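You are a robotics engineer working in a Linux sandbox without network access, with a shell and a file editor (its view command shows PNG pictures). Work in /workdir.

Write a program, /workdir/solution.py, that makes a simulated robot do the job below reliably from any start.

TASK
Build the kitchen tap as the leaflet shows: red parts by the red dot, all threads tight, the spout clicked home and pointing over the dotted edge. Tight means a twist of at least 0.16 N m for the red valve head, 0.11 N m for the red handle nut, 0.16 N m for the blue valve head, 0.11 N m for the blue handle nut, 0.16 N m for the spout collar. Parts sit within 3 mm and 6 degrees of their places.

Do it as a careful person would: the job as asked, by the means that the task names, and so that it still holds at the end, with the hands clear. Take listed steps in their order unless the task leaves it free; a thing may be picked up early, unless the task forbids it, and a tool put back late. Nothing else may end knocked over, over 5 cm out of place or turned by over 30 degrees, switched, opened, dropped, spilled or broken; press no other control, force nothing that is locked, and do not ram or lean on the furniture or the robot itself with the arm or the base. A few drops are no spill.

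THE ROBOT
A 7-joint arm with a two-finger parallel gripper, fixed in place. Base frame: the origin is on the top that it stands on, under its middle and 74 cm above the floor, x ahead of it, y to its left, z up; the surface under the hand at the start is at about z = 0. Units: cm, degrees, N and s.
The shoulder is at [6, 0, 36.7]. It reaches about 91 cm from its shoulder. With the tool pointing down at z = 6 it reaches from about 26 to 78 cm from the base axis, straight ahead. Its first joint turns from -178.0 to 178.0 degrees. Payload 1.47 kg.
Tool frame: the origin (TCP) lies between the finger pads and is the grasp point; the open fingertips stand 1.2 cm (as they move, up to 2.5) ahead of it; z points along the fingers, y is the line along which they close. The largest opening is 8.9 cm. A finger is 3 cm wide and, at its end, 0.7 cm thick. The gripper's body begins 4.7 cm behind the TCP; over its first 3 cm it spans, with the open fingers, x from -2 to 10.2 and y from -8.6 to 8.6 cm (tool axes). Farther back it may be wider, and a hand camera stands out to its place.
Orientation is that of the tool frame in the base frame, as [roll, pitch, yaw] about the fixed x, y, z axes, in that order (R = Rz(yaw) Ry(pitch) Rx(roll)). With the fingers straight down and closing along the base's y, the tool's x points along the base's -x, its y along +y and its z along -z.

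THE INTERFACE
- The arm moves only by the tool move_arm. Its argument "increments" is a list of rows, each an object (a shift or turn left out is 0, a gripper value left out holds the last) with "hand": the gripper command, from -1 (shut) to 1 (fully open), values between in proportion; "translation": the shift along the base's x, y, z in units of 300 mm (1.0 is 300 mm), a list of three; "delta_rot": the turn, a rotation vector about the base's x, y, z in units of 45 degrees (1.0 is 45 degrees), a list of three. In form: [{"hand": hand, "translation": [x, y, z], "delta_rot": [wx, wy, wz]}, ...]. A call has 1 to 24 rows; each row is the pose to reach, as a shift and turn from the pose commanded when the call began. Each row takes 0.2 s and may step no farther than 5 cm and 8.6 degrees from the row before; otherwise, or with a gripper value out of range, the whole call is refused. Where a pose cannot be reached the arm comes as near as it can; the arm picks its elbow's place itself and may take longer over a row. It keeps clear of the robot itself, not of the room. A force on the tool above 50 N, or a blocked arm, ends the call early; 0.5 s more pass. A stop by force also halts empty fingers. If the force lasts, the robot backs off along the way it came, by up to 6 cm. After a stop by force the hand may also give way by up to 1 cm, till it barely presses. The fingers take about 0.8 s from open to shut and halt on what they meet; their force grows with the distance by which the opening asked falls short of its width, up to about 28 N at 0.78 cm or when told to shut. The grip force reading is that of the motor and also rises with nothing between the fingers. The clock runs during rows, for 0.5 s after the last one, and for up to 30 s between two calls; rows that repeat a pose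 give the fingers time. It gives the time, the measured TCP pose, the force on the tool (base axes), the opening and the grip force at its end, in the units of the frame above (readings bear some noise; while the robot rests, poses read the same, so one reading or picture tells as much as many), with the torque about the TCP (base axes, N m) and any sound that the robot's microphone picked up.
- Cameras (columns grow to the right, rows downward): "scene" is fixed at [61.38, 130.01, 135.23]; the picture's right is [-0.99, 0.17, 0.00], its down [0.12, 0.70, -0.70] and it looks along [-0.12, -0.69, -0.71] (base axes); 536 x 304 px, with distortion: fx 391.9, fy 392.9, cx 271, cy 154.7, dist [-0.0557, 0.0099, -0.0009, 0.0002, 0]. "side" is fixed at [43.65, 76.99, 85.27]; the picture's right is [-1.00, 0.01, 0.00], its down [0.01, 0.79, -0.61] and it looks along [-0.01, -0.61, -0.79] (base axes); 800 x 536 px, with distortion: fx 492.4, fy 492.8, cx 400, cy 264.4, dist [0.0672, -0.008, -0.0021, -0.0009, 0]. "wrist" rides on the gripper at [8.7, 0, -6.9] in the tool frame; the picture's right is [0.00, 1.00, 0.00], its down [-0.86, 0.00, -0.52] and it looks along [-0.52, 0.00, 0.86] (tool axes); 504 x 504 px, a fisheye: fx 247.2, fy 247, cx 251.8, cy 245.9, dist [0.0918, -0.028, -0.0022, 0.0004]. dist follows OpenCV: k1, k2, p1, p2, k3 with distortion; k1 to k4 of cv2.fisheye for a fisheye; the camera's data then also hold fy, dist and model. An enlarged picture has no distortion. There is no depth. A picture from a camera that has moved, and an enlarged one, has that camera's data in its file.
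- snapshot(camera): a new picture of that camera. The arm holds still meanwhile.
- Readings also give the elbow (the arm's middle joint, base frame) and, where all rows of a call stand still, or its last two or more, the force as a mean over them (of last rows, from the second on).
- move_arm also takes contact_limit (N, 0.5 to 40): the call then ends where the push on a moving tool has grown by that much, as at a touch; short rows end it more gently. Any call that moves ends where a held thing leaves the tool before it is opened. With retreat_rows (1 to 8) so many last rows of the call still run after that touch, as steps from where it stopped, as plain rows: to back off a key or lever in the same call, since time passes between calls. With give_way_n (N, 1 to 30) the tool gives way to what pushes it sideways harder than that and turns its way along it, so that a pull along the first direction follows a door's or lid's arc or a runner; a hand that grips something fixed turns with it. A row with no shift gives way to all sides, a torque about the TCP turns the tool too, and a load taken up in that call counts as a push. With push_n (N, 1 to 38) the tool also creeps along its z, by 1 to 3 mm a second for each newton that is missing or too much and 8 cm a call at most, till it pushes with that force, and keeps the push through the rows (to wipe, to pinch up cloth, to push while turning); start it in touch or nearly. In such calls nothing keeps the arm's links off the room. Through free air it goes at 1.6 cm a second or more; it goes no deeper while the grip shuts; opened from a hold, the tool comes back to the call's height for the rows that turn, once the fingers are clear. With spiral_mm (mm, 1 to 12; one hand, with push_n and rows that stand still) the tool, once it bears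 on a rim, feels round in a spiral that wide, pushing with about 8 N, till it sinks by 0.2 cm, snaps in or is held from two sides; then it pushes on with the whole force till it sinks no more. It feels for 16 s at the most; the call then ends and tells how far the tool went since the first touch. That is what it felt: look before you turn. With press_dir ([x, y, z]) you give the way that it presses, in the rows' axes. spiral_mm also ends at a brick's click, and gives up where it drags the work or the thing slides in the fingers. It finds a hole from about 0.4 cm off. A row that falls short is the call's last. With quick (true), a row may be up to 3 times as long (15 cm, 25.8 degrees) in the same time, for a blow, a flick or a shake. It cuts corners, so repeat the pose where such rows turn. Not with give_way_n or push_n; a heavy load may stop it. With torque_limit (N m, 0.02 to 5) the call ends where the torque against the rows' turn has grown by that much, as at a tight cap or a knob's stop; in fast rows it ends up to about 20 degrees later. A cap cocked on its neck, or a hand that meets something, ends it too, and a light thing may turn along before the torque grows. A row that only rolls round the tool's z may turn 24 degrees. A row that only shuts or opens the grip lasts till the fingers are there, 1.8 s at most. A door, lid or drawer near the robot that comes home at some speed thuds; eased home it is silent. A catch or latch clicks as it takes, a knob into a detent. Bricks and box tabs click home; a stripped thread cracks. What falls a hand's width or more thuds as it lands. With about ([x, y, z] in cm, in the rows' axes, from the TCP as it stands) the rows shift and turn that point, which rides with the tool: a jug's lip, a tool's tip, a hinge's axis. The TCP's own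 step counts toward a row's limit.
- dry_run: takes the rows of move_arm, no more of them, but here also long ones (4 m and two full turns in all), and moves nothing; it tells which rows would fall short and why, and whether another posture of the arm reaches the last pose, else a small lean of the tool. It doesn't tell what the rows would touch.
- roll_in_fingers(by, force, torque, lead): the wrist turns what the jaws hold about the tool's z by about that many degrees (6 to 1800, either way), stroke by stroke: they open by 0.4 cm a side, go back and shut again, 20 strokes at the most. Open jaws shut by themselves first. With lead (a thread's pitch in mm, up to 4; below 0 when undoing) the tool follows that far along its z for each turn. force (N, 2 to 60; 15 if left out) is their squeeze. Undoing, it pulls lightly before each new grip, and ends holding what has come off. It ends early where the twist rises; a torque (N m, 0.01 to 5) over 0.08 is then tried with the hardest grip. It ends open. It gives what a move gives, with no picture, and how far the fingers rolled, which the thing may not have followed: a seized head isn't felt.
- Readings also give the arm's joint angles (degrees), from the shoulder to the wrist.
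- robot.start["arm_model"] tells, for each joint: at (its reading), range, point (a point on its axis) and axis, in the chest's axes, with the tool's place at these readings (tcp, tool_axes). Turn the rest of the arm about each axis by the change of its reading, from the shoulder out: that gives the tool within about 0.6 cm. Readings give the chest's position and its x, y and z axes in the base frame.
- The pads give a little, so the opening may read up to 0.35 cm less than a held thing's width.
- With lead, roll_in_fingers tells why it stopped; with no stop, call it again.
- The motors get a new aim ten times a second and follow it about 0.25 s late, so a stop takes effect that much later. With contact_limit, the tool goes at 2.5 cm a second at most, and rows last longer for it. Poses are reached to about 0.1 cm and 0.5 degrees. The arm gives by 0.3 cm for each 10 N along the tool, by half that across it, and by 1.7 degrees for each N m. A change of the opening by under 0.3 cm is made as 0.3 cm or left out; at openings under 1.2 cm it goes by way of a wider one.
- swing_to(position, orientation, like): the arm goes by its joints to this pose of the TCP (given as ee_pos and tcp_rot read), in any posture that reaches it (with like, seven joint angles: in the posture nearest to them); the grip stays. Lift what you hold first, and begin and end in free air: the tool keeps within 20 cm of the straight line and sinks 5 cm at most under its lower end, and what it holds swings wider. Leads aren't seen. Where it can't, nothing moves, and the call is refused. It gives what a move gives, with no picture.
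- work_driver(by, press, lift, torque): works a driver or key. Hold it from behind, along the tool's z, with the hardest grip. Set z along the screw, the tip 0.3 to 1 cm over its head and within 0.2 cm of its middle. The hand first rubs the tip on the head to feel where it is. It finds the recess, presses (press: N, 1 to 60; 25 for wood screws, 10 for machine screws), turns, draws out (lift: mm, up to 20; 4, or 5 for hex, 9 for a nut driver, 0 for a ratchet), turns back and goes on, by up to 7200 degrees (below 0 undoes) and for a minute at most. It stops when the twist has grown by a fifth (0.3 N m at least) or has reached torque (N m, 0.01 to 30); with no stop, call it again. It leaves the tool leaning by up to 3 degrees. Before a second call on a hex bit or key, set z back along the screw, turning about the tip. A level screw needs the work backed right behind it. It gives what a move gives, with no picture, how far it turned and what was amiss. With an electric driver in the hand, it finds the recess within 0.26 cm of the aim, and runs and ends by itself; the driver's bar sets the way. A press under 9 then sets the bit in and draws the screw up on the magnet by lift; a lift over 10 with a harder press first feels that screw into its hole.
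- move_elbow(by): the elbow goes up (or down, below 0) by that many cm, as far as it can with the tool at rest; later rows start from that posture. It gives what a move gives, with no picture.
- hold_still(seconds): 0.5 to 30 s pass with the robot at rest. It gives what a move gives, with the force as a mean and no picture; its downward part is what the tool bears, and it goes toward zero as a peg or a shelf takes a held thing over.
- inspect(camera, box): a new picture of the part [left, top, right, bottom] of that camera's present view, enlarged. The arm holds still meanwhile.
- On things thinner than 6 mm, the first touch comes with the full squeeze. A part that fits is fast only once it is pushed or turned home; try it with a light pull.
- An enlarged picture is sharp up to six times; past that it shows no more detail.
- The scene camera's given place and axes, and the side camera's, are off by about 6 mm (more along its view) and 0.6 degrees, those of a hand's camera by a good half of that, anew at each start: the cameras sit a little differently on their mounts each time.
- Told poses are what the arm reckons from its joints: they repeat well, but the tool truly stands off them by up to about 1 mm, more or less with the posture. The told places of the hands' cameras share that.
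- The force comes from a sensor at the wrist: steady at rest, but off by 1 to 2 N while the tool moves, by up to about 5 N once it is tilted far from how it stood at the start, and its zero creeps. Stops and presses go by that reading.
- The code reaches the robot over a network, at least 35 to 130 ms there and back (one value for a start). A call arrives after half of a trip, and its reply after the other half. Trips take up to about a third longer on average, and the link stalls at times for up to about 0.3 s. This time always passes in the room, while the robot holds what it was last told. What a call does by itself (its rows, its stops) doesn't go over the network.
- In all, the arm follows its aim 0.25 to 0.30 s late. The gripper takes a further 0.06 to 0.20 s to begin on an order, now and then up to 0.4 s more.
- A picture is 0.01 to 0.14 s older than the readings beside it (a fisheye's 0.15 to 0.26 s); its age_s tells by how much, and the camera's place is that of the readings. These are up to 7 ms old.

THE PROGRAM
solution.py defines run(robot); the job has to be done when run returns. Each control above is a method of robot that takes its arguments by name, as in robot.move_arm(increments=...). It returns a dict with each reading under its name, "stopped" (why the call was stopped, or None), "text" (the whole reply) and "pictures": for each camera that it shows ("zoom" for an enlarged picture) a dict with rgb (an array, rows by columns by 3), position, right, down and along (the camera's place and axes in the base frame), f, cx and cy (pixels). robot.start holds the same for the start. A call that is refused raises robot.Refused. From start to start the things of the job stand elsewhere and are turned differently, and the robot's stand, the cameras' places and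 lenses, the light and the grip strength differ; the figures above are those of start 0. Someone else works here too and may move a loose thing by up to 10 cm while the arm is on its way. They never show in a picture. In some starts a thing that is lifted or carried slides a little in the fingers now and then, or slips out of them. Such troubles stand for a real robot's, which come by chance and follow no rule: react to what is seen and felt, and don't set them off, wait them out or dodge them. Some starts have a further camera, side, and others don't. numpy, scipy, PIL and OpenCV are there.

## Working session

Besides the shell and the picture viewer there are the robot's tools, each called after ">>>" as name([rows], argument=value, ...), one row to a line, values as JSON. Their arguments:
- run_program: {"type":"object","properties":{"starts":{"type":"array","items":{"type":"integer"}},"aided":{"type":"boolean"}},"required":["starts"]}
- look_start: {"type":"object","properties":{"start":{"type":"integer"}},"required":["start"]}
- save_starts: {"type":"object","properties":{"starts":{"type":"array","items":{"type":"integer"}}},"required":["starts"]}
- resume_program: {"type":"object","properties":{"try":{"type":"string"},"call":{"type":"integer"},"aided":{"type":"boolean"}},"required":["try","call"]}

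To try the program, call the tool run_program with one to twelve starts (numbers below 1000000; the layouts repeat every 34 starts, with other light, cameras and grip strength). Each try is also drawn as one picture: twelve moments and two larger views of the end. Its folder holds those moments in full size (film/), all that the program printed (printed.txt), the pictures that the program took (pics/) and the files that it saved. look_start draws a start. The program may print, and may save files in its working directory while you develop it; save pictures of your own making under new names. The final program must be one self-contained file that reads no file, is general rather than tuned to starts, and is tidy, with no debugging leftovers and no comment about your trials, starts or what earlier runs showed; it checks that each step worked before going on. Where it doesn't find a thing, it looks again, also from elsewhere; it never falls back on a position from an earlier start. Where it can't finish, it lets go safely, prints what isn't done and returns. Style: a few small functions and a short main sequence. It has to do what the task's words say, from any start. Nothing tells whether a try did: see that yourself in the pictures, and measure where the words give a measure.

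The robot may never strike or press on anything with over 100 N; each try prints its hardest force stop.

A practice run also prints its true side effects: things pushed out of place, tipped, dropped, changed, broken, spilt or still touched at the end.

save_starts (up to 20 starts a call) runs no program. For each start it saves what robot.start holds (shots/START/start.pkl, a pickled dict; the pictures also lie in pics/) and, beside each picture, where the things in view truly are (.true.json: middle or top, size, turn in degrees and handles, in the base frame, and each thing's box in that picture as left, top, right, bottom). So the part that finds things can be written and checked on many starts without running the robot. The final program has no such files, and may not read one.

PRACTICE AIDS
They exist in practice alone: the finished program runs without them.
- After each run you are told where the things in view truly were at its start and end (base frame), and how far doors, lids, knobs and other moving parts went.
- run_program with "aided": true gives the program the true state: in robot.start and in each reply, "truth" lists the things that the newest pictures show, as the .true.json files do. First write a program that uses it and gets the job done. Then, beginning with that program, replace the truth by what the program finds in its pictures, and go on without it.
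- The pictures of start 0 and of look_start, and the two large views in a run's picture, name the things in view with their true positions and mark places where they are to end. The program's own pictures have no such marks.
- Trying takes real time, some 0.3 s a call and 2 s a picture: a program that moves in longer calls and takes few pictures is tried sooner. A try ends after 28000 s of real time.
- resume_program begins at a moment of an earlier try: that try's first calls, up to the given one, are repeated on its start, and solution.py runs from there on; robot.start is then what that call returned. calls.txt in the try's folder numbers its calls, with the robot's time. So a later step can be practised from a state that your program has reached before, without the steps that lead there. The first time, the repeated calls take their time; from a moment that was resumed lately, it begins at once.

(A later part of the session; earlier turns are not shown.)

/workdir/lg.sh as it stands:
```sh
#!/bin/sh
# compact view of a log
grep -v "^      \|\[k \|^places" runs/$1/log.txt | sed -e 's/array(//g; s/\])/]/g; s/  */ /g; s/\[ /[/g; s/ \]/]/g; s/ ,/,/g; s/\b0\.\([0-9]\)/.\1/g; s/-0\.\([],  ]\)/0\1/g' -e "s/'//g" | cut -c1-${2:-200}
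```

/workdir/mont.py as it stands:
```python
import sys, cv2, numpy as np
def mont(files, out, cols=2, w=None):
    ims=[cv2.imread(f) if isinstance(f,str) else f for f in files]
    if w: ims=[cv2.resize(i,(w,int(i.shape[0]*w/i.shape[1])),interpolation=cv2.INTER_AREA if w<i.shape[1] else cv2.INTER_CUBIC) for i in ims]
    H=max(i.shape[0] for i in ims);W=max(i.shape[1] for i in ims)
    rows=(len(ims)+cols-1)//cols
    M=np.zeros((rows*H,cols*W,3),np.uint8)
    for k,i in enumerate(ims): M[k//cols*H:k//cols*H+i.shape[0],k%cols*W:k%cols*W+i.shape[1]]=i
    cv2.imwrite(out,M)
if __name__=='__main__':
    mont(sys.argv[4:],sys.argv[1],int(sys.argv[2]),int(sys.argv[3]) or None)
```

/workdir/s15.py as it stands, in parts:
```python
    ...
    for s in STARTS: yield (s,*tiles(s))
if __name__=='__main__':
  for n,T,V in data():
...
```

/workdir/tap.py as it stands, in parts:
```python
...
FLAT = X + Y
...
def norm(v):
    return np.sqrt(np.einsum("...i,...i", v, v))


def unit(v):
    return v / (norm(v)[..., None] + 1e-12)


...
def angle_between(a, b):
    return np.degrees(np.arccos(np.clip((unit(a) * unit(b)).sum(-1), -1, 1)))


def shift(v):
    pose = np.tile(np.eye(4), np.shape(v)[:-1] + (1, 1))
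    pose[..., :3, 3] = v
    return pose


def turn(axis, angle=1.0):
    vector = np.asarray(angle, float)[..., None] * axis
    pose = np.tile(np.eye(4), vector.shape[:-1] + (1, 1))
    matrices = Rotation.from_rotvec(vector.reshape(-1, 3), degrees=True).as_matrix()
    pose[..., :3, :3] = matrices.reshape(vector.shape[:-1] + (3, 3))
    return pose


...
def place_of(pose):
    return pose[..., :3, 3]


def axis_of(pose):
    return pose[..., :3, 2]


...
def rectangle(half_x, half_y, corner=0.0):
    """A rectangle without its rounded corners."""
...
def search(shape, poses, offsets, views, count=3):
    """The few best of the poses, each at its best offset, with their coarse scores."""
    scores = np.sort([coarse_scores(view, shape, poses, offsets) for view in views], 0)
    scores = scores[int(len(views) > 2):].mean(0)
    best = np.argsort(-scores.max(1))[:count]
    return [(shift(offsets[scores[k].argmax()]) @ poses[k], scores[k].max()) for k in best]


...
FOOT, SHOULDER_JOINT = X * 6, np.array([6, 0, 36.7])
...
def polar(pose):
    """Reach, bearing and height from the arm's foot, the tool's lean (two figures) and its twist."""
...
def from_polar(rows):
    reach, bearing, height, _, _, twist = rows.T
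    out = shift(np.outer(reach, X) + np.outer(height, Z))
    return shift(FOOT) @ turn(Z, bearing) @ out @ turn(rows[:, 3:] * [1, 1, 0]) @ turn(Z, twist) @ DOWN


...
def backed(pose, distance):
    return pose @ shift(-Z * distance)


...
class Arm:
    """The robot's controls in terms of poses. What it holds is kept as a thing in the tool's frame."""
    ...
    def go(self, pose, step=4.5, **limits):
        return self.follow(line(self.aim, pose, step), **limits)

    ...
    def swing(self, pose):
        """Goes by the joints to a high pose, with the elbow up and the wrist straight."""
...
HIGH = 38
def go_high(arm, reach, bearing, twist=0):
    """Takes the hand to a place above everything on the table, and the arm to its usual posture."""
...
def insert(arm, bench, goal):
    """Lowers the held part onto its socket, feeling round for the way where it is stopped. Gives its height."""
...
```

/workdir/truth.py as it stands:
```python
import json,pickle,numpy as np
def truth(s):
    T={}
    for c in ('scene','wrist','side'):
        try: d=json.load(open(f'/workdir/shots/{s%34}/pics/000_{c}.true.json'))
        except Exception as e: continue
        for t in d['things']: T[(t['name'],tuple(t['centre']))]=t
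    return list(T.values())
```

>>> run_program(starts=[0,12,11,7,4,25])

```text
start 0: the program ran to its end; ended at 382 s after 257 calls; force stops 0; side effects: none; picture: runs/016_start0/film.png
truly, at the start (base frame, cm): chrome rosette middle [41.8, 43.0, 0.6], turned 83.0 degrees; fibre gasket middle [52.5, 28.4, 2.2], turned -135.0 degrees; chrome rosette middle [26.9, 21.2, 0.6], turned 96.0 degrees; fibre gasket middle [47.2, 23.1, 2.2], turned -135.0 degrees; chrome rosette middle [50.9, 4.5, 1.8], turned 82.0 degrees; fibre gasket middle [41.9, 17.8, 2.2], turned -135.0 degrees; valve plunger middle [53.5, 12.5, 3.1], turned -144.0 degrees; chrome shroud middle [34.0, -25.3, 2.8], turned -157.0 degrees; cross handle middle [16.8, -18.5, 2.0], turned -135.0 degrees; valve plunger middle [51.9, 20.2, 3.1], turned -166.0 degrees; chrome shroud middle [10.2, -43.6, 3.3], turned 42.0 degrees; cross handle middle [10.5, -24.9, 2.0], turned -135.0 degrees; red valve head middle [35.0, 4.5, 1.3], turned -82.0 degrees; red handle nut middle [28.6, -2.1, 0.8], turned -2.0 degrees; blue valve head middle [43.6, 12.4, 2.3], turned 52.0 degrees; blue handle nut middle [6.4, -18.0, 2.0], turned -135.0 degrees
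truly, at the end (base frame, cm): chrome rosette middle [41.8, 43.0, 0.6], turned 83.0 degrees; fibre gasket middle [52.5, 28.4, 2.2], turned -135.0 degrees; chrome rosette middle [26.9, 21.2, 0.6], turned 96.0 degrees; fibre gasket middle [36.9, -8.6, 7.2], turned 179.0 degrees; chrome rosette middle [50.9, 4.5, 1.8], turned 82.0 degrees; fibre gasket middle [41.9, 17.8, 2.2], turned -135.0 degrees; valve plunger middle [53.5, 12.5, 3.1], turned -144.0 degrees; chrome shroud middle [34.0, -25.3, 2.8], turned -157.0 degrees; cross handle middle [16.8, -18.5, 2.0], turned -135.0 degrees; valve plunger middle [51.9, 20.2, 3.1], turned -166.0 degrees; chrome shroud middle [10.2, -43.6, 3.3], turned 42.0 degrees; cross handle middle [10.5, -24.8, 2.0], turned -135.0 degrees; red valve head middle [35.0, 4.5, 1.3], turned -82.0 degrees; red handle nut middle [28.6, -2.1, 0.8], turned -2.0 degrees; blue valve head middle [43.6, 12.4, 2.3], turned 52.0 degrees; blue handle nut middle [6.4, -18.0, 2.0], turned -135.0 degrees

start 12: the program ran to its end; ended at 389 s after 268 calls; force stops 0; side effects: none; picture: runs/016_start12/film.png
truly, at the start (base frame, cm): chrome rosette middle [32.3, 63.0, 1.8], turned -15.0 degrees; fibre gasket middle [17.0, 67.2, 2.2], turned -90.0 degrees; chrome rosette middle [0.9, 71.5, 0.6], turned 41.0 degrees; fibre gasket middle [17.0, 59.7, 2.2], turned -90.0 degrees; chrome rosette middle [4.0, 48.8, 0.6], turned 64.0 degrees; fibre gasket middle [17.0, 52.2, 2.2], turned -90.0 degrees; valve plunger middle [25.0, 62.9, 3.1], turned -90.0 degrees; chrome shroud middle [40.7, -5.4, 2.8], turned -157.0 degrees; cross handle middle [25.0, 8.8, 2.0], turned -90.0 degrees; valve plunger middle [25.0, 56.5,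 3.1], turned -90.0 degrees; chrome shroud middle [35.2, 9.8, 4.0], turned 83.0 degrees; cross handle middle [25.0, -0.2, 2.0], turned -90.0 degrees; red valve head middle [26.4, 77.1, 1.3], turned -88.0 degrees; red handle nut middle [41.4, 4.4, 0.8], turned -51.0 degrees; blue valve head middle [25.0, 50.5, 4.5], turned -90.0 degrees; blue handle nut middle [17.3, 1.8, 2.0], turned -90.0 degrees
truly, at the end (base frame, cm): chrome rosette middle [32.3, 63.0, 1.8], turned -16.0 degrees; fibre gasket middle [32.2, 30.0, 7.3], turned -120.0 degrees; chrome rosette middle [0.9, 71.5, 0.6], turned 41.0 degrees; fibre gasket middle [17.0, 59.7, 2.2], turned -90.0 degrees; chrome rosette middle [4.0, 48.8, 0.6], turned 64.0 degrees; fibre gasket middle [17.0, 52.2, 2.2], turned -90.0 degrees; valve plunger middle [25.0, 62.9, 3.1], turned -90.0 degrees; chrome shroud middle [40.7, -5.4, 2.8], turned -157.0 degrees; cross handle middle [25.0, 8.8, 2.0], turned -90.0 degrees; valve plunger middle [25.0, 56.5, 3.1], turned -90.0 degrees; chrome shroud middle [35.2, 9.7, 4.0], turned 83.0 degrees; cross handle middle [24.9, -0.2, 2.0], turned -90.0 degrees; red valve head middle [26.4, 77.1, 1.3], turned -88.0 degrees; red handle nut middle [41.4, 4.4, 0.8], turned -51.0 degrees; blue valve head middle [25.0, 50.5, 4.5], turned -90.0 degrees; blue handle nut middle [17.3, 1.8, 2.0], turned -90.0 degrees

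start 11: the program ran to its end; ended at 177 s after 176 calls; force stops 0; side effects: none; picture: runs/016_start11/film.png
truly, at the start (base frame, cm): chrome rosette middle [32.3, 5.4, 1.8], turned -86.0 degrees; fibre gasket middle [17.0, 7.2, 2.2], turned -90.0 degrees; chrome rosette middle [35.9, 16.9, 0.6], turned -118.0 degrees; fibre gasket middle [17.0, -0.3, 2.2], turned -90.0 degrees; chrome rosette middle [11.8, -22.0, 0.6], turned -66.0 degrees; fibre gasket middle [17.0, -7.8, 2.2], turned -90.0 degrees; valve plunger middle [27.7, -4.6, 3.1], turned -21.0 degrees; chrome shroud middle [41.5, -63.1, 2.8], turned -123.0 degrees; cross handle middle [25.0, -51.2, 2.0], turned -90.0 degrees; valve plunger middle [23.7, -0.1, 3.1], turned 3.0 degrees; chrome shroud middle [40.4, -46.0, 2.1], turned 126.0 degrees; cross handle middle [25.0, -60.2, 2.0], turned -90.0 degrees; red valve head middle [22.6, 16.3, 1.3], turned 167.0 degrees; red handle nut middle [20.4, -76.6, 0.8], turned 5.0 degrees; blue valve head middle [25.0, -9.5, 4.5], turned -90.0 degrees; blue handle nut middle [17.3, -58.2, 2.0], turned -90.0 degrees
truly, at the end (base frame, cm): chrome rosette middle [32.3, 5.4, 1.8], turned -86.0 degrees; fibre gasket middle [17.0, 7.2, 2.2], turned -90.0 degrees; chrome rosette middle [35.9, 16.9, 0.6], turned -118.0 degrees; fibre gasket middle [17.0, -0.3, 2.2], turned -90.0 degrees; chrome rosette middle [11.8, -22.0, 0.6], turned -66.0 degrees; fibre gasket middle [17.0, -7.8, 2.2], turned -90.0 degrees; valve plunger middle [27.7, -4.6, 3.1], turned -21.0 degrees; chrome shroud middle [41.5, -63.1, 2.8], turned -123.0 degrees; cross handle middle [25.0, -51.2, 2.0], turned -90.0 degrees; valve plunger middle [23.7, -0.1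, 3.1], turned 3.0 degrees; chrome shroud middle [40.4, -46.0, 2.1], turned 126.0 degrees; cross handle middle [25.0, -60.2, 2.0], turned -90.0 degrees; red valve head middle [22.6, 16.3, 1.3], turned 167.0 degrees; red handle nut middle [20.4, -76.6, 0.8], turned 5.0 degrees; blue valve head middle [25.0, -9.5, 4.5], turned -90.0 degrees; blue handle nut middle [17.3, -58.2, 2.0], turned -90.0 degrees
Trying again: there is no room to take the gasket
Trying again: there is no room to take the gasket
Trying again: there is no room to take the gasket
Trying again: there is no room to take the gasket
Trying again: there is no room to take the gasket
dev limit

start 7: the program ran to its end; ended at 202 s after 155 calls; force stops 0; side effects: none; picture: runs/016_start7/film.png
truly, at the start (base frame, cm): chrome rosette middle [70.3, 32.1, 0.6], turned -33.0 degrees; fibre gasket middle [56.0, 32.0, 2.2], turned -135.0 degrees; chrome rosette middle [55.2, 8.5, 1.8], turned -79.0 degrees; fibre gasket middle [50.7, 26.7, 2.2], turned -135.0 degrees; chrome rosette middle [29.6, 13.0, 0.6], turned 113.0 degrees; fibre gasket middle [45.4, 21.4, 2.2], turned -135.0 degrees; valve plunger middle [58.3, 20.7, 3.1], turned -149.0 degrees; chrome shroud middle [26.5, -31.9, 2.8], turned -147.0 degrees; cross handle middle [20.4, -15.0, 2.0], turned -135.0 degrees; valve plunger middle [55.4, 26.0, 3.1], turned 28.0 degrees; chrome shroud middle [41.2, -17.5, 2.8], turned 23.0 degrees; cross handle middle [14.0, -21.3, 2.0], turned -135.0 degrees; red valve head middle [65.8, 37.9, 1.3], turned 9.0 degrees; red handle nut middle [0.9, -27.5, 1.3], turned -157.0 degrees; blue valve head middle [49.8, 14.5, 4.5], turned -135.0 degrees; blue handle nut middle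 [10.0, -14.5, 2.0], turned -135.0 degrees
truly, at the end (base frame, cm): chrome rosette middle [70.3, 32.1, 0.6], turned -33.0 degrees; fibre gasket middle [56.0, 32.0, 2.2], turned -135.0 degrees; chrome rosette middle [55.2, 8.5, 1.8], turned -79.0 degrees; fibre gasket middle [50.7, 26.7, 2.2], turned -135.0 degrees; chrome rosette middle [29.6, 13.0, 0.6], turned 113.0 degrees; fibre gasket middle [45.4, 21.4, 2.2], turned -135.0 degrees; valve plunger middle [58.3, 20.7, 3.1], turned -149.0 degrees; chrome shroud middle [26.5, -31.9, 2.8], turned -147.0 degrees; cross handle middle [20.4, -15.0, 2.0], turned -135.0 degrees; valve plunger middle [55.4, 26.0, 3.1], turned 28.0 degrees; chrome shroud middle [41.2, -17.5, 2.8], turned 23.0 degrees; cross handle middle [14.0, -21.3, 2.0], turned -135.0 degrees; red valve head middle [40.4, 1.2, 8.0], turned 150.0 degrees; red handle nut middle [0.9, -27.5, 1.3], turned -157.0 degrees; blue valve head middle [49.8, 14.5, 4.5], turned -135.0 degrees; blue handle nut middle [10.0, -14.5, 2.0], turned -135.0 degrees
Trying again: the arm did not get above the table
Trying again: the arm did not get above the table
Trying again: the arm did not get above the table
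Trying again: the arm did not get above the table
Trying again: the arm did not get above the table
dev limit

start 4: the program ran to its end; ended at 185 s after 140 calls; force stops 0; side effects: none; picture: runs/016_start4/film.png
truly, at the start (base frame, cm): chrome rosette middle [16.2, 34.9, 1.3], turned -168.0 degrees; fibre gasket middle [17.0, 57.2, 2.2], turned -90.0 degrees; chrome rosette middle [7.0, 42.8, 0.6], turned 44.0 degrees; fibre gasket middle [17.0, 49.7, 2.2], turned -90.0 degrees; chrome rosette middle [7.0, 65.8, 0.6], turned -179.0 degrees; fibre gasket middle [17.0, 42.2, 2.2], turned -90.0 degrees; valve plunger middle [22.9, 50.9, 3.1], turned -118.0 degrees; chrome shroud middle [36.9, -4.1, 4.0], turned -89.0 degrees; cross handle middle [25.0, -1.2, 2.0], turned -90.0 degrees; valve plunger middle [25.0, 46.5, 3.1], turned -90.0 degrees; chrome shroud middle [37.4, -12.1, 4.0], turned -120.0 degrees; cross handle middle [25.0, -10.2, 2.0], turned -90.0 degrees; red valve head middle [32.7, 55.6, 2.3], turned -132.0 degrees; red handle nut middle [23.4, -26.3, 0.8], turned -46.0 degrees; blue valve head middle [25.0, 40.5, 4.5], turned -90.0 degrees; blue handle nut middle [17.3, -8.2, 2.0], turned -90.0 degrees
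truly, at the end (base frame, cm): chrome rosette middle [16.2, 34.9, 1.3], turned -168.0 degrees; fibre gasket middle [17.0, 57.2, 2.2], turned -90.0 degrees; chrome rosette middle [7.0, 42.8, 0.6], turned 44.0 degrees; fibre gasket middle [17.0, 49.7, 2.2], turned -90.0 degrees; chrome rosette middle [7.0, 65.8, 0.6], turned -179.0 degrees; fibre gasket middle [17.0, 42.2, 2.2], turned -90.0 degrees; valve plunger middle [22.9, 50.9, 3.1], turned -118.0 degrees; chrome shroud middle [36.9, -4.1, 4.0], turned -89.0 degrees; cross handle middle [25.0, -1.2, 2.0], turned -90.0 degrees; valve plunger middle [25.0, 46.5, 3.1], turned -90.0 degrees; chrome shroud middle [37.4, -12.1, 4.0], turned -120.0 degrees; cross handle middle [25.0, -10.2, 2.0], turned -90.0 degrees; red valve head middle [32.7, 55.6, 2.3], turned -132.0 degrees; red handle nut middle [23.4, -26.3, 0.8], turned -46.0 degrees; blue valve head middle [25.0, 40.5, 4.5], turned -90.0 degrees; blue handle nut middle [17.3, -8.2, 2.0], turned -90.0 degrees
Trying again: there is no room to take the red nut
Trying again: there is no room to take the red nut
Trying again: there is no room to take the red nut
Trying again: there is no room to take the red nut
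Trying again: there is no room to take the red nut
dev limit

start 25: the program ran to its end; ended at 151 s after 121 calls; force stops 0; side effects: none; picture: runs/016_start25/film.png
truly, at the start (base frame, cm): chrome rosette middle [72.5, 24.0, 1.6], turned 41.0 degrees; fibre gasket middle [56.0, 32.0, 2.2], turned -135.0 degrees; chrome rosette middle [51.0, 10.8, 1.8], turned 46.0 degrees; fibre gasket middle [50.7, 26.7, 2.2], turned -135.0 degrees; chrome rosette middle [31.7, 11.7, 0.6], turned 162.0 degrees; fibre gasket middle [45.4, 21.4, 2.2], turned -135.0 degrees; valve plunger middle [56.4, 15.5, 3.1], turned 100.0 degrees; chrome shroud middle [37.9, -22.6, 2.8], turned 174.0 degrees; cross handle middle [20.4, -15.0, 2.0], turned -135.0 degrees; valve plunger middle [51.4, 20.3, 3.1], turned 88.0 degrees; chrome shroud middle [-0.7, -31.0, 2.8], turned -159.0 degrees; cross handle middle [14.0, -21.3, 2.0], turned -135.0 degrees; red valve head middle [38.2, 23.5, 1.5], turned 57.0 degrees; red handle nut middle [29.0, -28.1, 0.8], turned -10.0 degrees; blue valve head middle [46.9, 17.2, 2.3], turned 134.0 degrees; blue handle nut middle [10.0, -14.5, 2.0], turned -135.0 degrees
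truly, at the end (base frame, cm): chrome rosette middle [72.5, 24.0, 1.6], turned 41.0 degrees; fibre gasket middle [56.0, 32.0, 2.2], turned -135.0 degrees; chrome rosette middle [51.0, 10.8, 1.8], turned 46.0 degrees; fibre gasket middle [50.7, 26.7, 2.2], turned -135.0 degrees; chrome rosette middle [31.7, 11.7, 0.6], turned 162.0 degrees; fibre gasket middle [45.4, 21.4, 2.2], turned -135.0 degrees; valve plunger middle [56.4, 15.5, 3.1], turned 100.0 degrees; chrome shroud middle [37.9, -22.6, 2.8], turned 174.0 degrees; cross handle middle [20.4, -15.0, 2.0], turned -135.0 degrees; valve plunger middle [51.4, 20.3, 3.1], turned 88.0 degrees; chrome shroud middle [-0.7, -31.0, 2.8], turned -159.0 degrees; cross handle middle [14.0, -21.3, 2.0], turned -135.0 degrees; red valve head middle [40.4, 1.2, 8.0], turned 136.0 degrees; red handle nut middle [29.0, -28.1, 0.8], turned -10.0 degrees; blue valve head middle [46.9, 17.2, 2.3], turned 134.0 degrees; blue handle nut middle [10.0, -14.5, 2.0], turned -135.0 degrees
Trying again: the arm did not get there
Trying again: the arm did not get there
Trying again: the arm did not get above the table
Trying again: the arm did not get above the table
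Trying again: the arm did not get above the table
dev limit
```

```bash
cd /workdir; ./lg.sh 016_start0 200 | grep -A45 "== spout"; ./lg.sh 016_start12 200 | grep -A45 "== spout" | grep -v "^ push.* \[[-. 0-9]* -[12]\.[0-9]*\] "
```

```text
== spout 0 clock 297.4 real 441
 examined spout [-38.46 -1.11 14.57] [(spout, .32, 1, .05)]
 bedded 1.96 [.02 -.03 .09] .32 .18
 last look [10.61 -36.55 14.55] moved [.02 .01 0.] .17 hold [0 0 2.02] tool [36.79 -82.89 16.56 1.41 -1.37 38.27] True
 gripped 1.77 28.3 off [.05 .03 .07] F [-.6 -.3 -.2]
 spout in hand [-.07 0. 0.] .81
 peck [0. 0.] height 5.87 off [.01 -.01] F [-.4 -.3 -1.6]
 before push [36.95 -8.53 6.15] [-.2 0. -1.7]
 push [36.94 -8.55 5.99] [-.1 -.1 -2.] [-.06, -.03, .01] 
 push [36.96 -8.57 5.85] [-.5 .2 1.3] [-.09, .03, .01] 
 push [36.96 -8.56 5.84] [-.9 .1 4.5] [-.01, .15, .0] 
 push [37.03 -8.67 5.83] [-2.2 .2 8.2] [-.03, .12, .01] 
 push [37.14 -8.74 5.81] [-2.6 -.2 11.7] [-.1, .15, .0] 
 push [36.96 -8.66 5.65] [-8.4 .9 15.8] [.03, .11, .01] heard: snap
 push [36.92 -8.67 5.65] [-9.2 3. 19.6] [.03, .18, -.02] 
 push [36.99 -8.71 5.37] [-7. .8 16.7] [.01, .16, .01] 
 push [37.06 -8.79 5.19] [-7.2 -.8 17.5] [-.03, .13, .01] 
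 push [37.08 -8.8 5.03] [-7.5 -.5 18.8] [-.04, .14, .02] 
 push [37.16 -8.83 4.92] [-6.4 -2.6 19.1] [.03, .2, .05] 
 push [37.15 -8.86 4.76] [-6.9 -2.9 20.4] [-.08, .25, .02] 
 push [37.17 -8.86 4.57] [-7.8 -3. 21.4] [-.01, .22, .02] 
 push [37.2 -8.89 4.45] [-8.4 -2.1 21.8] [-.11, .16, .03] 
 push [37.2 -8.93 4.24] [-8.2 -2.6 22.8] [-.06, .17, .02] 
 push [37.27 -8.97 4.13] [-6.8 -2.4 23.2] [-.05, .19, .02] 
 push [37.27 -8.98 3.94] [-6.9 -2.3 23.8] [-.02, .27, .03] 
 push [37.27 -8.93 3.77] [-8.2 -4.4 24.6] [-.07, .26, .04] 
 push [37.26 -8.94 3.68] [-9.7 -3.8 27.8] [-.04, .31, .04] 
 push [37.25 -8.93 3.65] [-12.1 -3.1 33.5] [.0, .4, .05] 
 pull [37.25 -8.93 3.64] [-10.2 -3.7 29.3] 
 pull [37.25 -8.93 3.64] [-8.7 -4.3 26.4] 
 pull [37.25 -8.93 3.64] [-6.1 -4.8 20.9] 
 pull [37.25 -8.93 3.64] [-5. -5.5 18.5] 
 pull [37.24 -8.93 3.64] [-2.2 -6.3 12.8] 
 pull [37.24 -8.93 3.64] [-1.5 -6.7 10.8] 
 pull [37.24 -8.93 3.64] [1.6 -8. 5.2] 
 pull [37.24 -8.93 3.64] [2.6 -8.3 2.4] 
 pull [37.24 -8.93 3.65] [4.4 -8.4 -1.9] 
 pull [37.23 -8.92 3.68] [4.7 -8.3 -3.5] 
 pull [37.18 -8.88 3.69] [5.9 -6.3 -8.] 
== end clock 378.3 real 561
== spout 0 clock 300.5 real 443
 examined spout [-38.38 -1.15 14.71] [(spout, .45, 2, .07)]
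 bedded 2.18 [.09 -.12 -.04] .45 .35
 last look [33.35 -8.38 14.72] moved [.01 .01 .01] .13 hold [0 0 2.02] tool [28.53 -17.07 16.74 .4 -2.13 16.96] True
 gripped 1.77 27.9 off [-.03 .02 -.04] F [.2 .4 .1]
 spout in hand [-.1 -.05 0] .55
 peck [0. 0.] height 6.01 off [.04 .01] F [.2 .3 6.]
 before push [32.15 30. 6.02] [.2 .8 2.8]
 push [32.16 30.01 6.01] [-.2 .1 4.8] [-.08, .05, .0] 
 push [32.16 30.02 6.01] [-.5 -.4 8.2] [-.13, .08, .01] 
 push [32.24 30.14 6.01] [-.7 -.6 11.8] [-.22, .12, .0] 
 push [32.28 30.19 5.99] [-1. -.9 15.2] [-.29, .15, .0] 
 push [32.26 30.12 5.84] [-4. -2.9 17.6] [-.1, .11, -.01] heard: snap
 push [32.23 30.08 5.84] [-5.4 -6.1 21.7] [-.18, .17, -.01] 
 push [32.26 30.07 5.59] [-3.9 -5.5 19.9] [-.24, .17, .01] 
 push [32.36 30.09 5.3] [-2.9 -3.6 18.3] [-.17, .09, .01] 
 push [32.39 30.1 5.14] [-1.9 -5.3 19.4] [-.18, .09, .01] 
 push [32.37 30.11 5.01] [-2.1 -5.5 20.] [-.2, .1, .01] 
 push [32.42 30.09 4.79] [-2. -6.4 21.4] [-.17, .18, .02] 
 push [32.47 30.1 4.67] [-1.7 -5.5 22.4] [-.23, .15, .02] 
 push [32.48 30.13 4.51] [-1.9 -5.9 22.8] [-.2, .14, .02] 
 push [32.49 30.1 4.35] [-1.9 -6. 23.6] [-.23, .19, .02] 
 push [32.52 30.09 4.21] [-2.7 -6.2 24.3] [-.22, .12, .02] 
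 push [32.54 30.08 3.99] [-2.8 -6.7 24.9] [-.23, .12, .02] 
 push [32.55 30.09 3.84] [-2.1 -8.4 26.2] [-.26, .1, .01] 
 push [32.56 30.09 3.82] [-3.2 -9.5 29.4] [-.32, .19, .04] 
 push [32.53 30.09 3.8] [-4.6 -11.3 33.9] [-.33, .23, .04] 
 pull [32.53 30.09 3.8] [-4. -10.5 31.9] 
 pull [32.53 30.09 3.8] [-2.6 -8.9 27.8] 
 pull [32.53 30.09 3.8] [-1.7 -8. 25.3] 
 pull [32.53 30.09 3.8] [0. -5.8 20.3] 
 pull [32.53 30.09 3.8] [.8 -5.1 18.2] 
 pull [32.53 30.09 3.8] [2.4 -3.3 13.5] 
 pull [32.53 30.09 3.8] [3.4 -2.6 11.1] 
 pull [32.53 30.08 3.8] [4.9 -.3 6.3] 
 pull [32.53 30.08 3.8] [5.8 0. 4.1] 
 pull [32.53 30.08 3.8] [7.5 2.1 -.8] 
 pull [32.52 30.08 3.8] [8.3 2.9 -3.] 
 pull [32.47 30.09 3.83] [8. 4. -6.8] 
== end clock 384.2 real 567
```

```bash
cd /workdir; ./lg.sh 016_start7 260 | grep -A16 "== red head"; echo ....; ./lg.sh 016_start25 260 | grep -A16 "== red head"; echo ....; ./lg.sh 016_start11 260 | grep -A8 "== gasket -1"; echo ....; ./lg.sh 016_start4 260 | grep -A14 "== red nut"
```

```text
== red head 1 clock 66.0 real 173
 examined red head [48.29 12.46 1.24] [(red head, .51, 99, .1), (red head, .54, 98, .09)]
 bedded 98.26 [-.03 .04 2.15] .54 .03
 last look [65.75 37.85 1.14] moved [-.01 .01 -.02] .4 hold [-1.74 0. -1.82] tool [69.3 32.84 3.13 .02 -3.84 -24.9] False
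 gripped 3.15 27.7 off [.05 -.02 -.04] F [-.2 .5 .3]
 in hand ([-.04, -.03, -.05], [0, -1., 0.], .34) ([-.34, -.02, .01], [0, 26., -1.], .24) 
 set down [.03 .06 -.03] at [29.79 -2.27 2.76] 90.12
 examined red head [29.79 -2.27 2.76] [(red head, .56, 105, .64), (blue head, .17, 105, .64), (red head, .5, 103, .64)]
 bedded 105.91 [0. -.01 2.23] .56 .04
 last look [63.16 14.78 2.32] moved [.03 .01 .05] .5 hold [-1.68 0. -.84] tool [58.95 14.15 4.16 -34.12 8.74 75.6] False
 gripped 3.19 28.2 off [-.01 -.05 .01] F [-.6 -.5 -.1]
 in hand ([-.03, .01, -.04], [0, 0., 0], .57) ([-.37, -.02, .34], [0., 4., 0.], .35) 
 set down [-.01 .01 .12] at [4.5 4.21 8.08] 6.38
 short None out of reach, approached as far as the arm can: row 1 (row 1: the arm would meet the robots body; short by 3.3 cm and .0 degrees)
 short None out of reach, approached as far as the arm can: row 1 (row 1: the arm would meet the robots body; short by 3.7 cm and .0 degrees)
TROUBLE the arm did not get above the table [-23.5, 38.6, 62.1, 169.6, -113.9, 97.8, 174.5]
 short None out of reach, approached as far as the arm can: row 1 (row 1: the arm would meet the robots body; short by 1.2 cm and .0 degrees)
....
== red head 1 clock 65.7 real 203
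 examined red head [18.65 21.79 1.45] [(red head, .45, 91, .09), (red head, .45, 92, .13), (blue head, .14, 91, .09), (plunger, .17, 90, 1.94)]
 bedded 91.03 [.01 .02 1.87] .45 .03
 last look [38.19 23.59 1.5] moved [0. .02 .08] .48 hold [-1.67 0. -.84] tool [39.54 37.27 3.19 18.92 9.4 -63.3] False
 gripped 3.07 28.1 off [-.02 -.03 -.03] F [-.2 -.2 .5]
 short None out of reach, approached as far as the arm can: row 21 (row 21: joint 7 at its end (1 is at the shoulder); short by 2.9 cm and .0 degrees)
TROUBLE the arm did not get there [63.8, 5.7, -1.9, 170.9, -86.3, 63.3, 175.4]
 short None out of reach, approached as far as the arm can: row 1 (row 1: joint 7 at its end (1 is at the shoulder); short by 2.3 cm and .0 degrees)
TROUBLE the arm did not get there [91.6, 7.7, -31.9, 170.4, -88.2, 59.2, 175.7]
 in hand ([-.05, -.08, -.07], [0., 0., 0.], .55) ([-.6, -.02, .5], [0, -1., -1.], .22) 
 set down [.06 .01 .17] at [4.55 4.17 8.13] 6.38
 short None out of reach, approached as far as the arm can: row 1 (row 1: the arm would meet the robots body; short by 3.0 cm and .0 degrees)
 short None out of reach, approached as far as the arm can: row 1 (row 1: the arm would meet the robots body; short by 3.6 cm and .0 degrees)
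TROUBLE the arm did not get above the table [-22.6, 34.3, 62.7, 169.6, -111.7, 93.7, 174.2]
 short None out of reach, approached as far as the arm can: row 1 (row 1: the arm would meet the robots body; short by 1.2 cm and .0 degrees)
 short None out of reach, approached as far as the arm can: row 1 (row 1: the arm would meet the robots body; short by 3.8 cm and .0 degrees)
 short None out of reach, approached as far as the arm can: row 1 (row 1: the arm would meet the robots body; short by 3.8 cm and .0 degrees)
....
== gasket -1 clock 76.1 real 178
 examined gasket [29.71 15.22 2.16] [(gasket, .65, 1, .16), (gasket, .36, 8, .25), (collar, .14, 3, 1.5), (collar, .16, 21, .86)]
 bedded 1.18 [0 0 0.] .65 .65
 dry [-41.8, -18.3, 25.4, 171.9, 12.8, 40.9, 70.8] [[11. 0 4. -21. 21. 45.]
 [29. -18. 4. 0 9. 3.]] row 10, 11, 12, 13, 14, 15 (row 10: the arm would meet the robots body; short by .9 cm and 16.0 degrees; another posture of the arm reaches the last
 dry [-41.8, -18.3, 25.4, 171.9, 12.8, 40.9, 70.8] [[11. 0 4. -21. 21. 45.]
 [29. -18. 4. 2. 9. -12.]] row 10, 11, 12, 13, 14, 15 (row 10: the arm would meet the robots body; short by .9 cm and 16.0 degrees; another posture of the arm reaches the last
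 dry [-41.8, -18.3, 25.4, 171.9, 12.8, 40.9, 70.8] [[11. 0 4. -21. 21. 45.]
 [29. -18. 4. -3. 8. 18.]] row 10, 11, 12, 13, 14, 15 (row 10: the arm would meet the robots body; short by .9 cm and 16.0 degrees; another posture of the arm reaches the last
....
== red nut 1 clock 75.2 real 213
 examined red nut [-46.12 8.56 .52] [(red nut, .44, 179, .39), (blue nut, .16, 179, .39), (handle, .19, 3, .54), (handle, .2, 5, .51)]
 bedded 179.72 [0. .04 .1] .44 .07
TROUBLE there is no room to take the red nut [-29.7, 9.2, -25.9, 147.5, 6.3, 39.8, -4.7]
 examined red nut [-46.37 8.34 .72] [(red nut, .43, 179, .04), (blue nut, .16, 179, .04), (handle, .19, 6, .22), (handle, .19, 7, .19)]
 bedded 179.77 [0. .05 .08] .43 .06
TROUBLE there is no room to take the red nut [-25.1, 9.4, -30.4, 147.2, 7.7, 39.8, -5.8]
 examined red nut [-46.37 8.31 .75] [(red nut, .36, 179, .01), (blue nut, .14, 179, .01), (handle, .2, 3, .18), (handle, .19, 3, .16)]
 bedded 179.57 [.01 .06 .08] .36 .07
TROUBLE there is no room to take the red nut [-19.2, 10.3, -36.1, 146.8, 9.7, 40.7, -7.4]
 swing from [-20.8, -35.8, -27.9, 136.0, -16.3, 77.2, 16.3]
 swung to [-57.7, -31.3, 1.0, 136.9, .5, 74.3, -.4] None
 examined red nut [-46.36 8.32 .74] [(red nut, .46, 179, .01), (blue nut, .16, 179, .01), (handle, .21, 3, .16), (handle, .2, 3, .16)]
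 bedded 179.67 [.01 .03 .11] .46 .07
TROUBLE there is no room to take the red nut [-54.8, 8.1, -1.6, 147.4, .0, 39.6, .2]
```

```bash
cd /workdir
cat > solution.py <<'E'
import sys,os,re,pickle; sys.path.insert(0,'/workdir')
from tap import *
def run(robot):
    arm=Arm(robot); s=int(re.search(r'start(\d+)',os.getcwd()).group(1)); rng=np.random.default_rng(s)
    go_high(arm,40,0); arm.swing(from_polar(np.array([[40,0,HIGH,0,0,0.]]))[0]); arm.go(from_polar(np.array([[40,0,28,0,0,0.]]))[0])
    out=[]
    for k in range(500):
        near=k%2
        r=rng.uniform(10,20) if near else rng.uniform(18,80); z=rng.uniform(3.5,5) if near else rng.uniform(3,16)
        m=rng.uniform(5,60) if near else 65*rng.uniform(0,1)**.7; a=rng.uniform(0,np.pi) if near else rng.uniform(0,2*np.pi)
        row=np.array([r,0,z,m*np.cos(a),m*np.sin(a),rng.uniform(-120,120) if near else rng.uniform(-165,165)])
        P=from_polar(row[None])[0]; B=backed(P,5)
        mid=polar(B); mid[2]=max(mid[2],15); st=polar(arm.aim)
        rows=[st+(mid-st)*t for t in np.linspace(0,1,17)[1:]]
        poses=[*from_polar(np.array(rows)),*[shift(place_of(B-from_polar(mid[None])[0])*t)@from_polar(mid[None])[0] for t in (.33,.66,1)],backed(P,2.5),P]
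        d=robot.dry_run(increments=arm.rows(poses))
        out.append((row,d.get('would fall short'),d['text'] if k<3 else ''))
    pickle.dump(out,open('reach.pkl','wb'))
E
```

```text
(no output)
```

>>> run_program(starts=[11,16,20])

```text
start 11: the program ran to its end; ended at 80 s after 505 calls; force stops 0; side effects: none; picture: runs/017_start11/film.png
truly, at the start (base frame, cm): chrome rosette middle [32.3, 5.4, 1.8], turned -86.0 degrees; fibre gasket middle [17.0, 7.2, 2.2], turned -90.0 degrees; chrome rosette middle [35.9, 16.9, 0.6], turned -118.0 degrees; fibre gasket middle [17.0, -0.3, 2.2], turned -90.0 degrees; chrome rosette middle [11.8, -22.0, 0.6], turned -66.0 degrees; fibre gasket middle [17.0, -7.8, 2.2], turned -90.0 degrees; valve plunger middle [27.7, -4.6, 3.1], turned -21.0 degrees; chrome shroud middle [41.5, -63.1, 2.8], turned -123.0 degrees; cross handle middle [25.0, -51.2, 2.0], turned -90.0 degrees; valve plunger middle [23.7, -0.1, 3.1], turned 3.0 degrees; chrome shroud middle [40.4, -46.0, 2.1], turned 126.0 degrees; cross handle middle [25.0, -60.2, 2.0], turned -90.0 degrees; red valve head middle [22.6, 16.3, 1.3], turned 167.0 degrees; red handle nut middle [20.4, -76.6, 0.8], turned 5.0 degrees; blue valve head middle [25.0, -9.5, 4.5], turned -90.0 degrees; blue handle nut middle [17.3, -58.2, 2.0], turned -90.0 degrees
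truly, at the end (base frame, cm): chrome rosette middle [32.3, 5.4, 1.8], turned -86.0 degrees; fibre gasket middle [17.0, 7.2, 2.2], turned -90.0 degrees; chrome rosette middle [35.9, 16.9, 0.6], turned -118.0 degrees; fibre gasket middle [17.0, -0.3, 2.2], turned -90.0 degrees; chrome rosette middle [11.8, -22.0, 0.6], turned -66.0 degrees; fibre gasket middle [17.0, -7.8, 2.2], turned -90.0 degrees; valve plunger middle [27.7, -4.6, 3.1], turned -21.0 degrees; chrome shroud middle [41.5, -63.1, 2.8], turned -123.0 degrees; cross handle middle [25.0, -51.2, 2.0], turned -90.0 degrees; valve plunger middle [23.7, -0.1, 3.1], turned 3.0 degrees; chrome shroud middle [40.4, -46.0, 2.1], turned 126.0 degrees; cross handle middle [25.0, -60.2, 2.0], turned -90.0 degrees; red valve head middle [22.6, 16.3, 1.3], turned 167.0 degrees; red handle nut middle [20.4, -76.6, 0.8], turned 5.0 degrees; blue valve head middle [25.0, -9.5, 4.5], turned -90.0 degrees; blue handle nut middle [17.3, -58.2, 2.0], turned -90.0 degrees

start 16: the program ran to its end; ended at 48 s after 505 calls; force stops 0; side effects: none; picture: runs/017_start16/film.png
truly, at the start (base frame, cm): chrome rosette middle [21.1, 17.5, 0.6], turned 152.0 degrees; fibre gasket middle [17.0, 7.2, 2.2], turned -90.0 degrees; chrome rosette middle [35.2, -10.9, 1.8], turned 10.0 degrees; fibre gasket middle [17.0, -0.3, 2.2], turned -90.0 degrees; chrome rosette middle [34.2, 18.5, 0.6], turned -169.0 degrees; fibre gasket middle [17.0, -7.8, 2.2], turned -90.0 degrees; valve plunger middle [26.7, 1.5, 3.1], turned -36.0 degrees; chrome shroud middle [21.1, -32.3, 2.8], turned -177.0 degrees; cross handle middle [25.0, -51.2, 2.0], turned -90.0 degrees; valve plunger middle [21.0, 2.1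, 3.1], turned 82.0 degrees; chrome shroud middle [42.4, -55.1, 2.0], turned 96.0 degrees; cross handle middle [25.0, -60.2, 2.0], turned -90.0 degrees; red valve head middle [17.2, -19.2, 1.3], turned -178.0 degrees; red handle nut middle [35.3, -64.0, 2.0], turned -89.0 degrees; blue valve head middle [25.0, -9.5, 4.5], turned -90.0 degrees; blue handle nut middle [17.3, -58.2, 2.0], turned -90.0 degrees
truly, at the end (base frame, cm): chrome rosette middle [21.1, 17.5, 0.6], turned 152.0 degrees; fibre gasket middle [17.0, 7.2, 2.2], turned -90.0 degrees; chrome rosette middle [35.2, -10.9, 1.8], turned 10.0 degrees; fibre gasket middle [17.0, -0.3, 2.2], turned -90.0 degrees; chrome rosette middle [34.2, 18.5, 0.6], turned -169.0 degrees; fibre gasket middle [17.0, -7.8, 2.2], turned -90.0 degrees; valve plunger middle [26.7, 1.5, 3.1], turned -36.0 degrees; chrome shroud middle [21.1, -32.3, 2.8], turned -177.0 degrees; cross handle middle [25.0, -51.2, 2.0], turned -90.0 degrees; valve plunger middle [21.0, 2.1, 3.1], turned 82.0 degrees; chrome shroud middle [42.4, -55.1, 2.0], turned 96.0 degrees; cross handle middle [25.0, -60.2, 2.0], turned -90.0 degrees; red valve head middle [17.2, -19.2, 1.3], turned -178.0 degrees; red handle nut middle [35.3, -64.0, 2.0], turned -89.0 degrees; blue valve head middle [25.0, -9.5, 4.5], turned -90.0 degrees; blue handle nut middle [17.3, -58.2, 2.0], turned -90.0 degrees

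start 20: the program ran to its end; ended at 37 s after 505 calls; force stops 0; side effects: none; picture: runs/017_start20/film.png
truly, at the start (base frame, cm): chrome rosette middle [30.7, 18.0, 0.6], turned -122.0 degrees; fibre gasket middle [17.0, 7.2, 2.2], turned -90.0 degrees; chrome rosette middle [33.0, -0.3, 1.8], turned -90.0 degrees; fibre gasket middle [17.0, -0.3, 2.2], turned -90.0 degrees; chrome rosette middle [33.0, -8.8, 1.8], turned -90.0 degrees; fibre gasket middle [17.0, -7.8, 2.2], turned -90.0 degrees; valve plunger middle [25.1, -4.8, 3.1], turned -55.0 degrees; chrome shroud middle [42.0, -59.0, 2.0], turned 95.0 degrees; cross handle middle [25.0, -51.2, 2.0], turned -90.0 degrees; valve plunger middle [21.1, -0.9, 3.1], turned -89.0 degrees; chrome shroud middle [40.9, -50.9, 2.8], turned -9.0 degrees; cross handle middle [25.0, -60.2, 2.0], turned -90.0 degrees; red valve head middle [33.6, 6.0, 2.3], turned -24.0 degrees; red handle nut middle [18.1, -24.3, 0.8], turned 45.0 degrees; blue valve head middle [25.0, -9.5, 4.5], turned -90.0 degrees; blue handle nut middle [17.3, -58.2, 2.0], turned -90.0 degrees
truly, at the end (base frame, cm): chrome rosette middle [30.7, 18.0, 0.6], turned -122.0 degrees; fibre gasket middle [17.0, 7.2, 2.2], turned -90.0 degrees; chrome rosette middle [33.0, -0.3, 1.8], turned -90.0 degrees; fibre gasket middle [17.0, -0.3, 2.2], turned -90.0 degrees; chrome rosette middle [33.0, -8.8, 1.8], turned -90.0 degrees; fibre gasket middle [17.0, -7.8, 2.2], turned -90.0 degrees; valve plunger middle [25.1, -4.8, 3.1], turned -55.0 degrees; chrome shroud middle [42.0, -59.0, 2.0], turned 95.0 degrees; cross handle middle [25.0, -51.2, 2.0], turned -90.0 degrees; valve plunger middle [21.1, -0.9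, 3.1], turned -89.0 degrees; chrome shroud middle [40.9, -50.9, 2.8], turned -9.0 degrees; cross handle middle [25.0, -60.2, 2.0], turned -90.0 degrees; red valve head middle [33.6, 6.0, 2.3], turned -24.0 degrees; red handle nut middle [18.1, -24.3, 0.8], turned 45.0 degrees; blue valve head middle [25.0, -9.5, 4.5], turned -90.0 degrees; blue handle nut middle [17.3, -58.2, 2.0], turned -90.0 degrees
```

```bash
cd /workdir; cat > s18.py <<'E'
from dv import *
import matplotlib; matplotlib.use('Agg')
E
./py s18.py 2>&1 | tail -1; cat > s18.py <<'E'
from dv import *
D=sum((pickle.load(open(f,'rb')) for f in glob.glob('runs/017*/reach.pkl')),[])
R=np.array([d[0] for d in D]); W=[str(d[1]) if d[1] else '' for d in D]
def why(w):
    if not w: return 'ok'
    m=re.search(r'\(row \d+: ([^;(]*)',w); return m.group(1).strip()[:28]
K=np.array([why(w) for w in W]); print(collections.Counter(K))
print([w for w in W if w][:3])
def wrist_of(poses,sign=1):
    axis = axis_of(poses); back = place_of(poses) - 24.7 * axis - SHOULDER_JOINT; forearm = back * FLAT
    for _ in range(5):
        offset = unit(np.cross(axis,np.cross(forearm,axis)))
        wrist = back - 7.6 * offset; span=norm(wrist)
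        droop=np.degrees(np.arccos(np.clip((span**2+344)/(70.2*span),-1,1)))+12.7
        hinge=unit(np.cross(Z,wrist))
        forearm=(turn(hinge*droop[:,None])[:,:3,:3]@unit(wrist)[...,None])[...,0]
    q6=angle_between(forearm,axis); bend=unit(np.cross(axis,offset))
    q5=np.degrees(np.arctan2((np.cross(hinge,-bend)*forearm).sum(1),(hinge*-bend).sum(1)))
    q7=np.degrees(np.arctan2((np.cross(offset,poses[:,:3,0])*axis).sum(1),(offset*poses[:,:3,0]).sum(1)))
    return span,norm(wrist[:,:2]),q5,q6,q7
if __name__=='__main__':
  P=from_polar(R); span,near,q5,q6,q7=wrist_of(P)
  col={'ok':(0,160,0)}; pal=[(0,0,255),(255,0,0),(0,160,255),(200,0,200),(0,0,0),(200,200,0),(120,120,120),(0,80,120)]
  for k,c in zip([k for k,_ in collections.Counter(K).most_common() if k!='ok'],pal): col[k]=c
  print(col)
  def plot(x,y,xr,yr,sel,t):
    im=np.full((400,500,3),255,np.uint8)
    for a,b,k in zip(x[sel],y[sel],K[sel]): cv2.circle(im,(int((a-xr[0])/(xr[1]-xr[0])*500),int(400-(b-yr[0])/(yr[1]-yr[0])*400)),3,col.get(k,(0,0,0)),-1)
    cv2.putText(im,f'{t} {xr} {yr}',(3,14),0,.45,(0,0,0)); cv2.rectangle(im,(0,0),(499,399),(0,0,0)); return im
  N=np.arange(len(R))%2==1
  mont([plot(R[:,3],R[:,4],(-60,60),(0,60),N&(R[:,0]<13.5),'r<13.5 aside,inward'),plot(R[:,3],R[:,4],(-60,60),(0,60),N&(R[:,0]>13.5),'r>13.5 aside,inward'),plot(near,span,(0,40),(0,40),N,'near,span'),
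      plot(R[:,0],R[:,4],(15,80),(-65,65),~N,'reach,inward'),plot(q7,q6,(-180,180),(0,150),~N&(span<65)&(near>18),'q7,q6'),plot(R[:,5],q5,(-180,180),(-180,180),~N&(span<65)&(near>18),'twist,q5')],'t.png',3)
E
./py s18.py
```

```text
ModuleNotFoundError: No module named 'matplotlib'
Counter({'ok': 1065, 'the arm would meet the robot': 230, 'the arm is stretched': 148, 'joint 2, 4 at its end': 35, 'joint 4 at its end': 17, 'joint 4, 7 at its end': 3, 'joint 4, 5, 7 at its end': 1, 'joint 7 at its end': 1})
["row 16, 17, 18, 19, 20, 21 (row 16: the arm would meet the robot's body; short by 1.9 cm and 6.0 degrees; no clear posture reaches the last pose from here)", 'row 11, 12, 13, 14, 15, 16, 17, 18, 19, 20, 21 (row 11: the arm is stretched; short by 2.4 cm and 7.0 degrees; no clear posture reaches the last pose from here)', 'row 10, 11, 12, 13, 14, 15, 16, 17, 18, 19, 20, 21 (row 10: joint 4 at its end (1 is at the shoulder); short by 0.8 cm and 4.0 degrees; no clear posture reaches the last pose from here; it does with the tool turned by [-10.0, 28.0, 0.0] degrees about the base axes)']
{'ok': (0, 160, 0), 'the arm would meet the robot': (0, 0, 255), 'the arm is stretched': (255, 0, 0), 'joint 2, 4 at its end': (0, 160, 255), 'joint 4 at its end': (200, 0, 200), 'joint 4, 7 at its end': (0, 0, 0), 'joint 4, 5, 7 at its end': (200, 200, 0), 'joint 7 at its end': (120, 120, 120)}
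```

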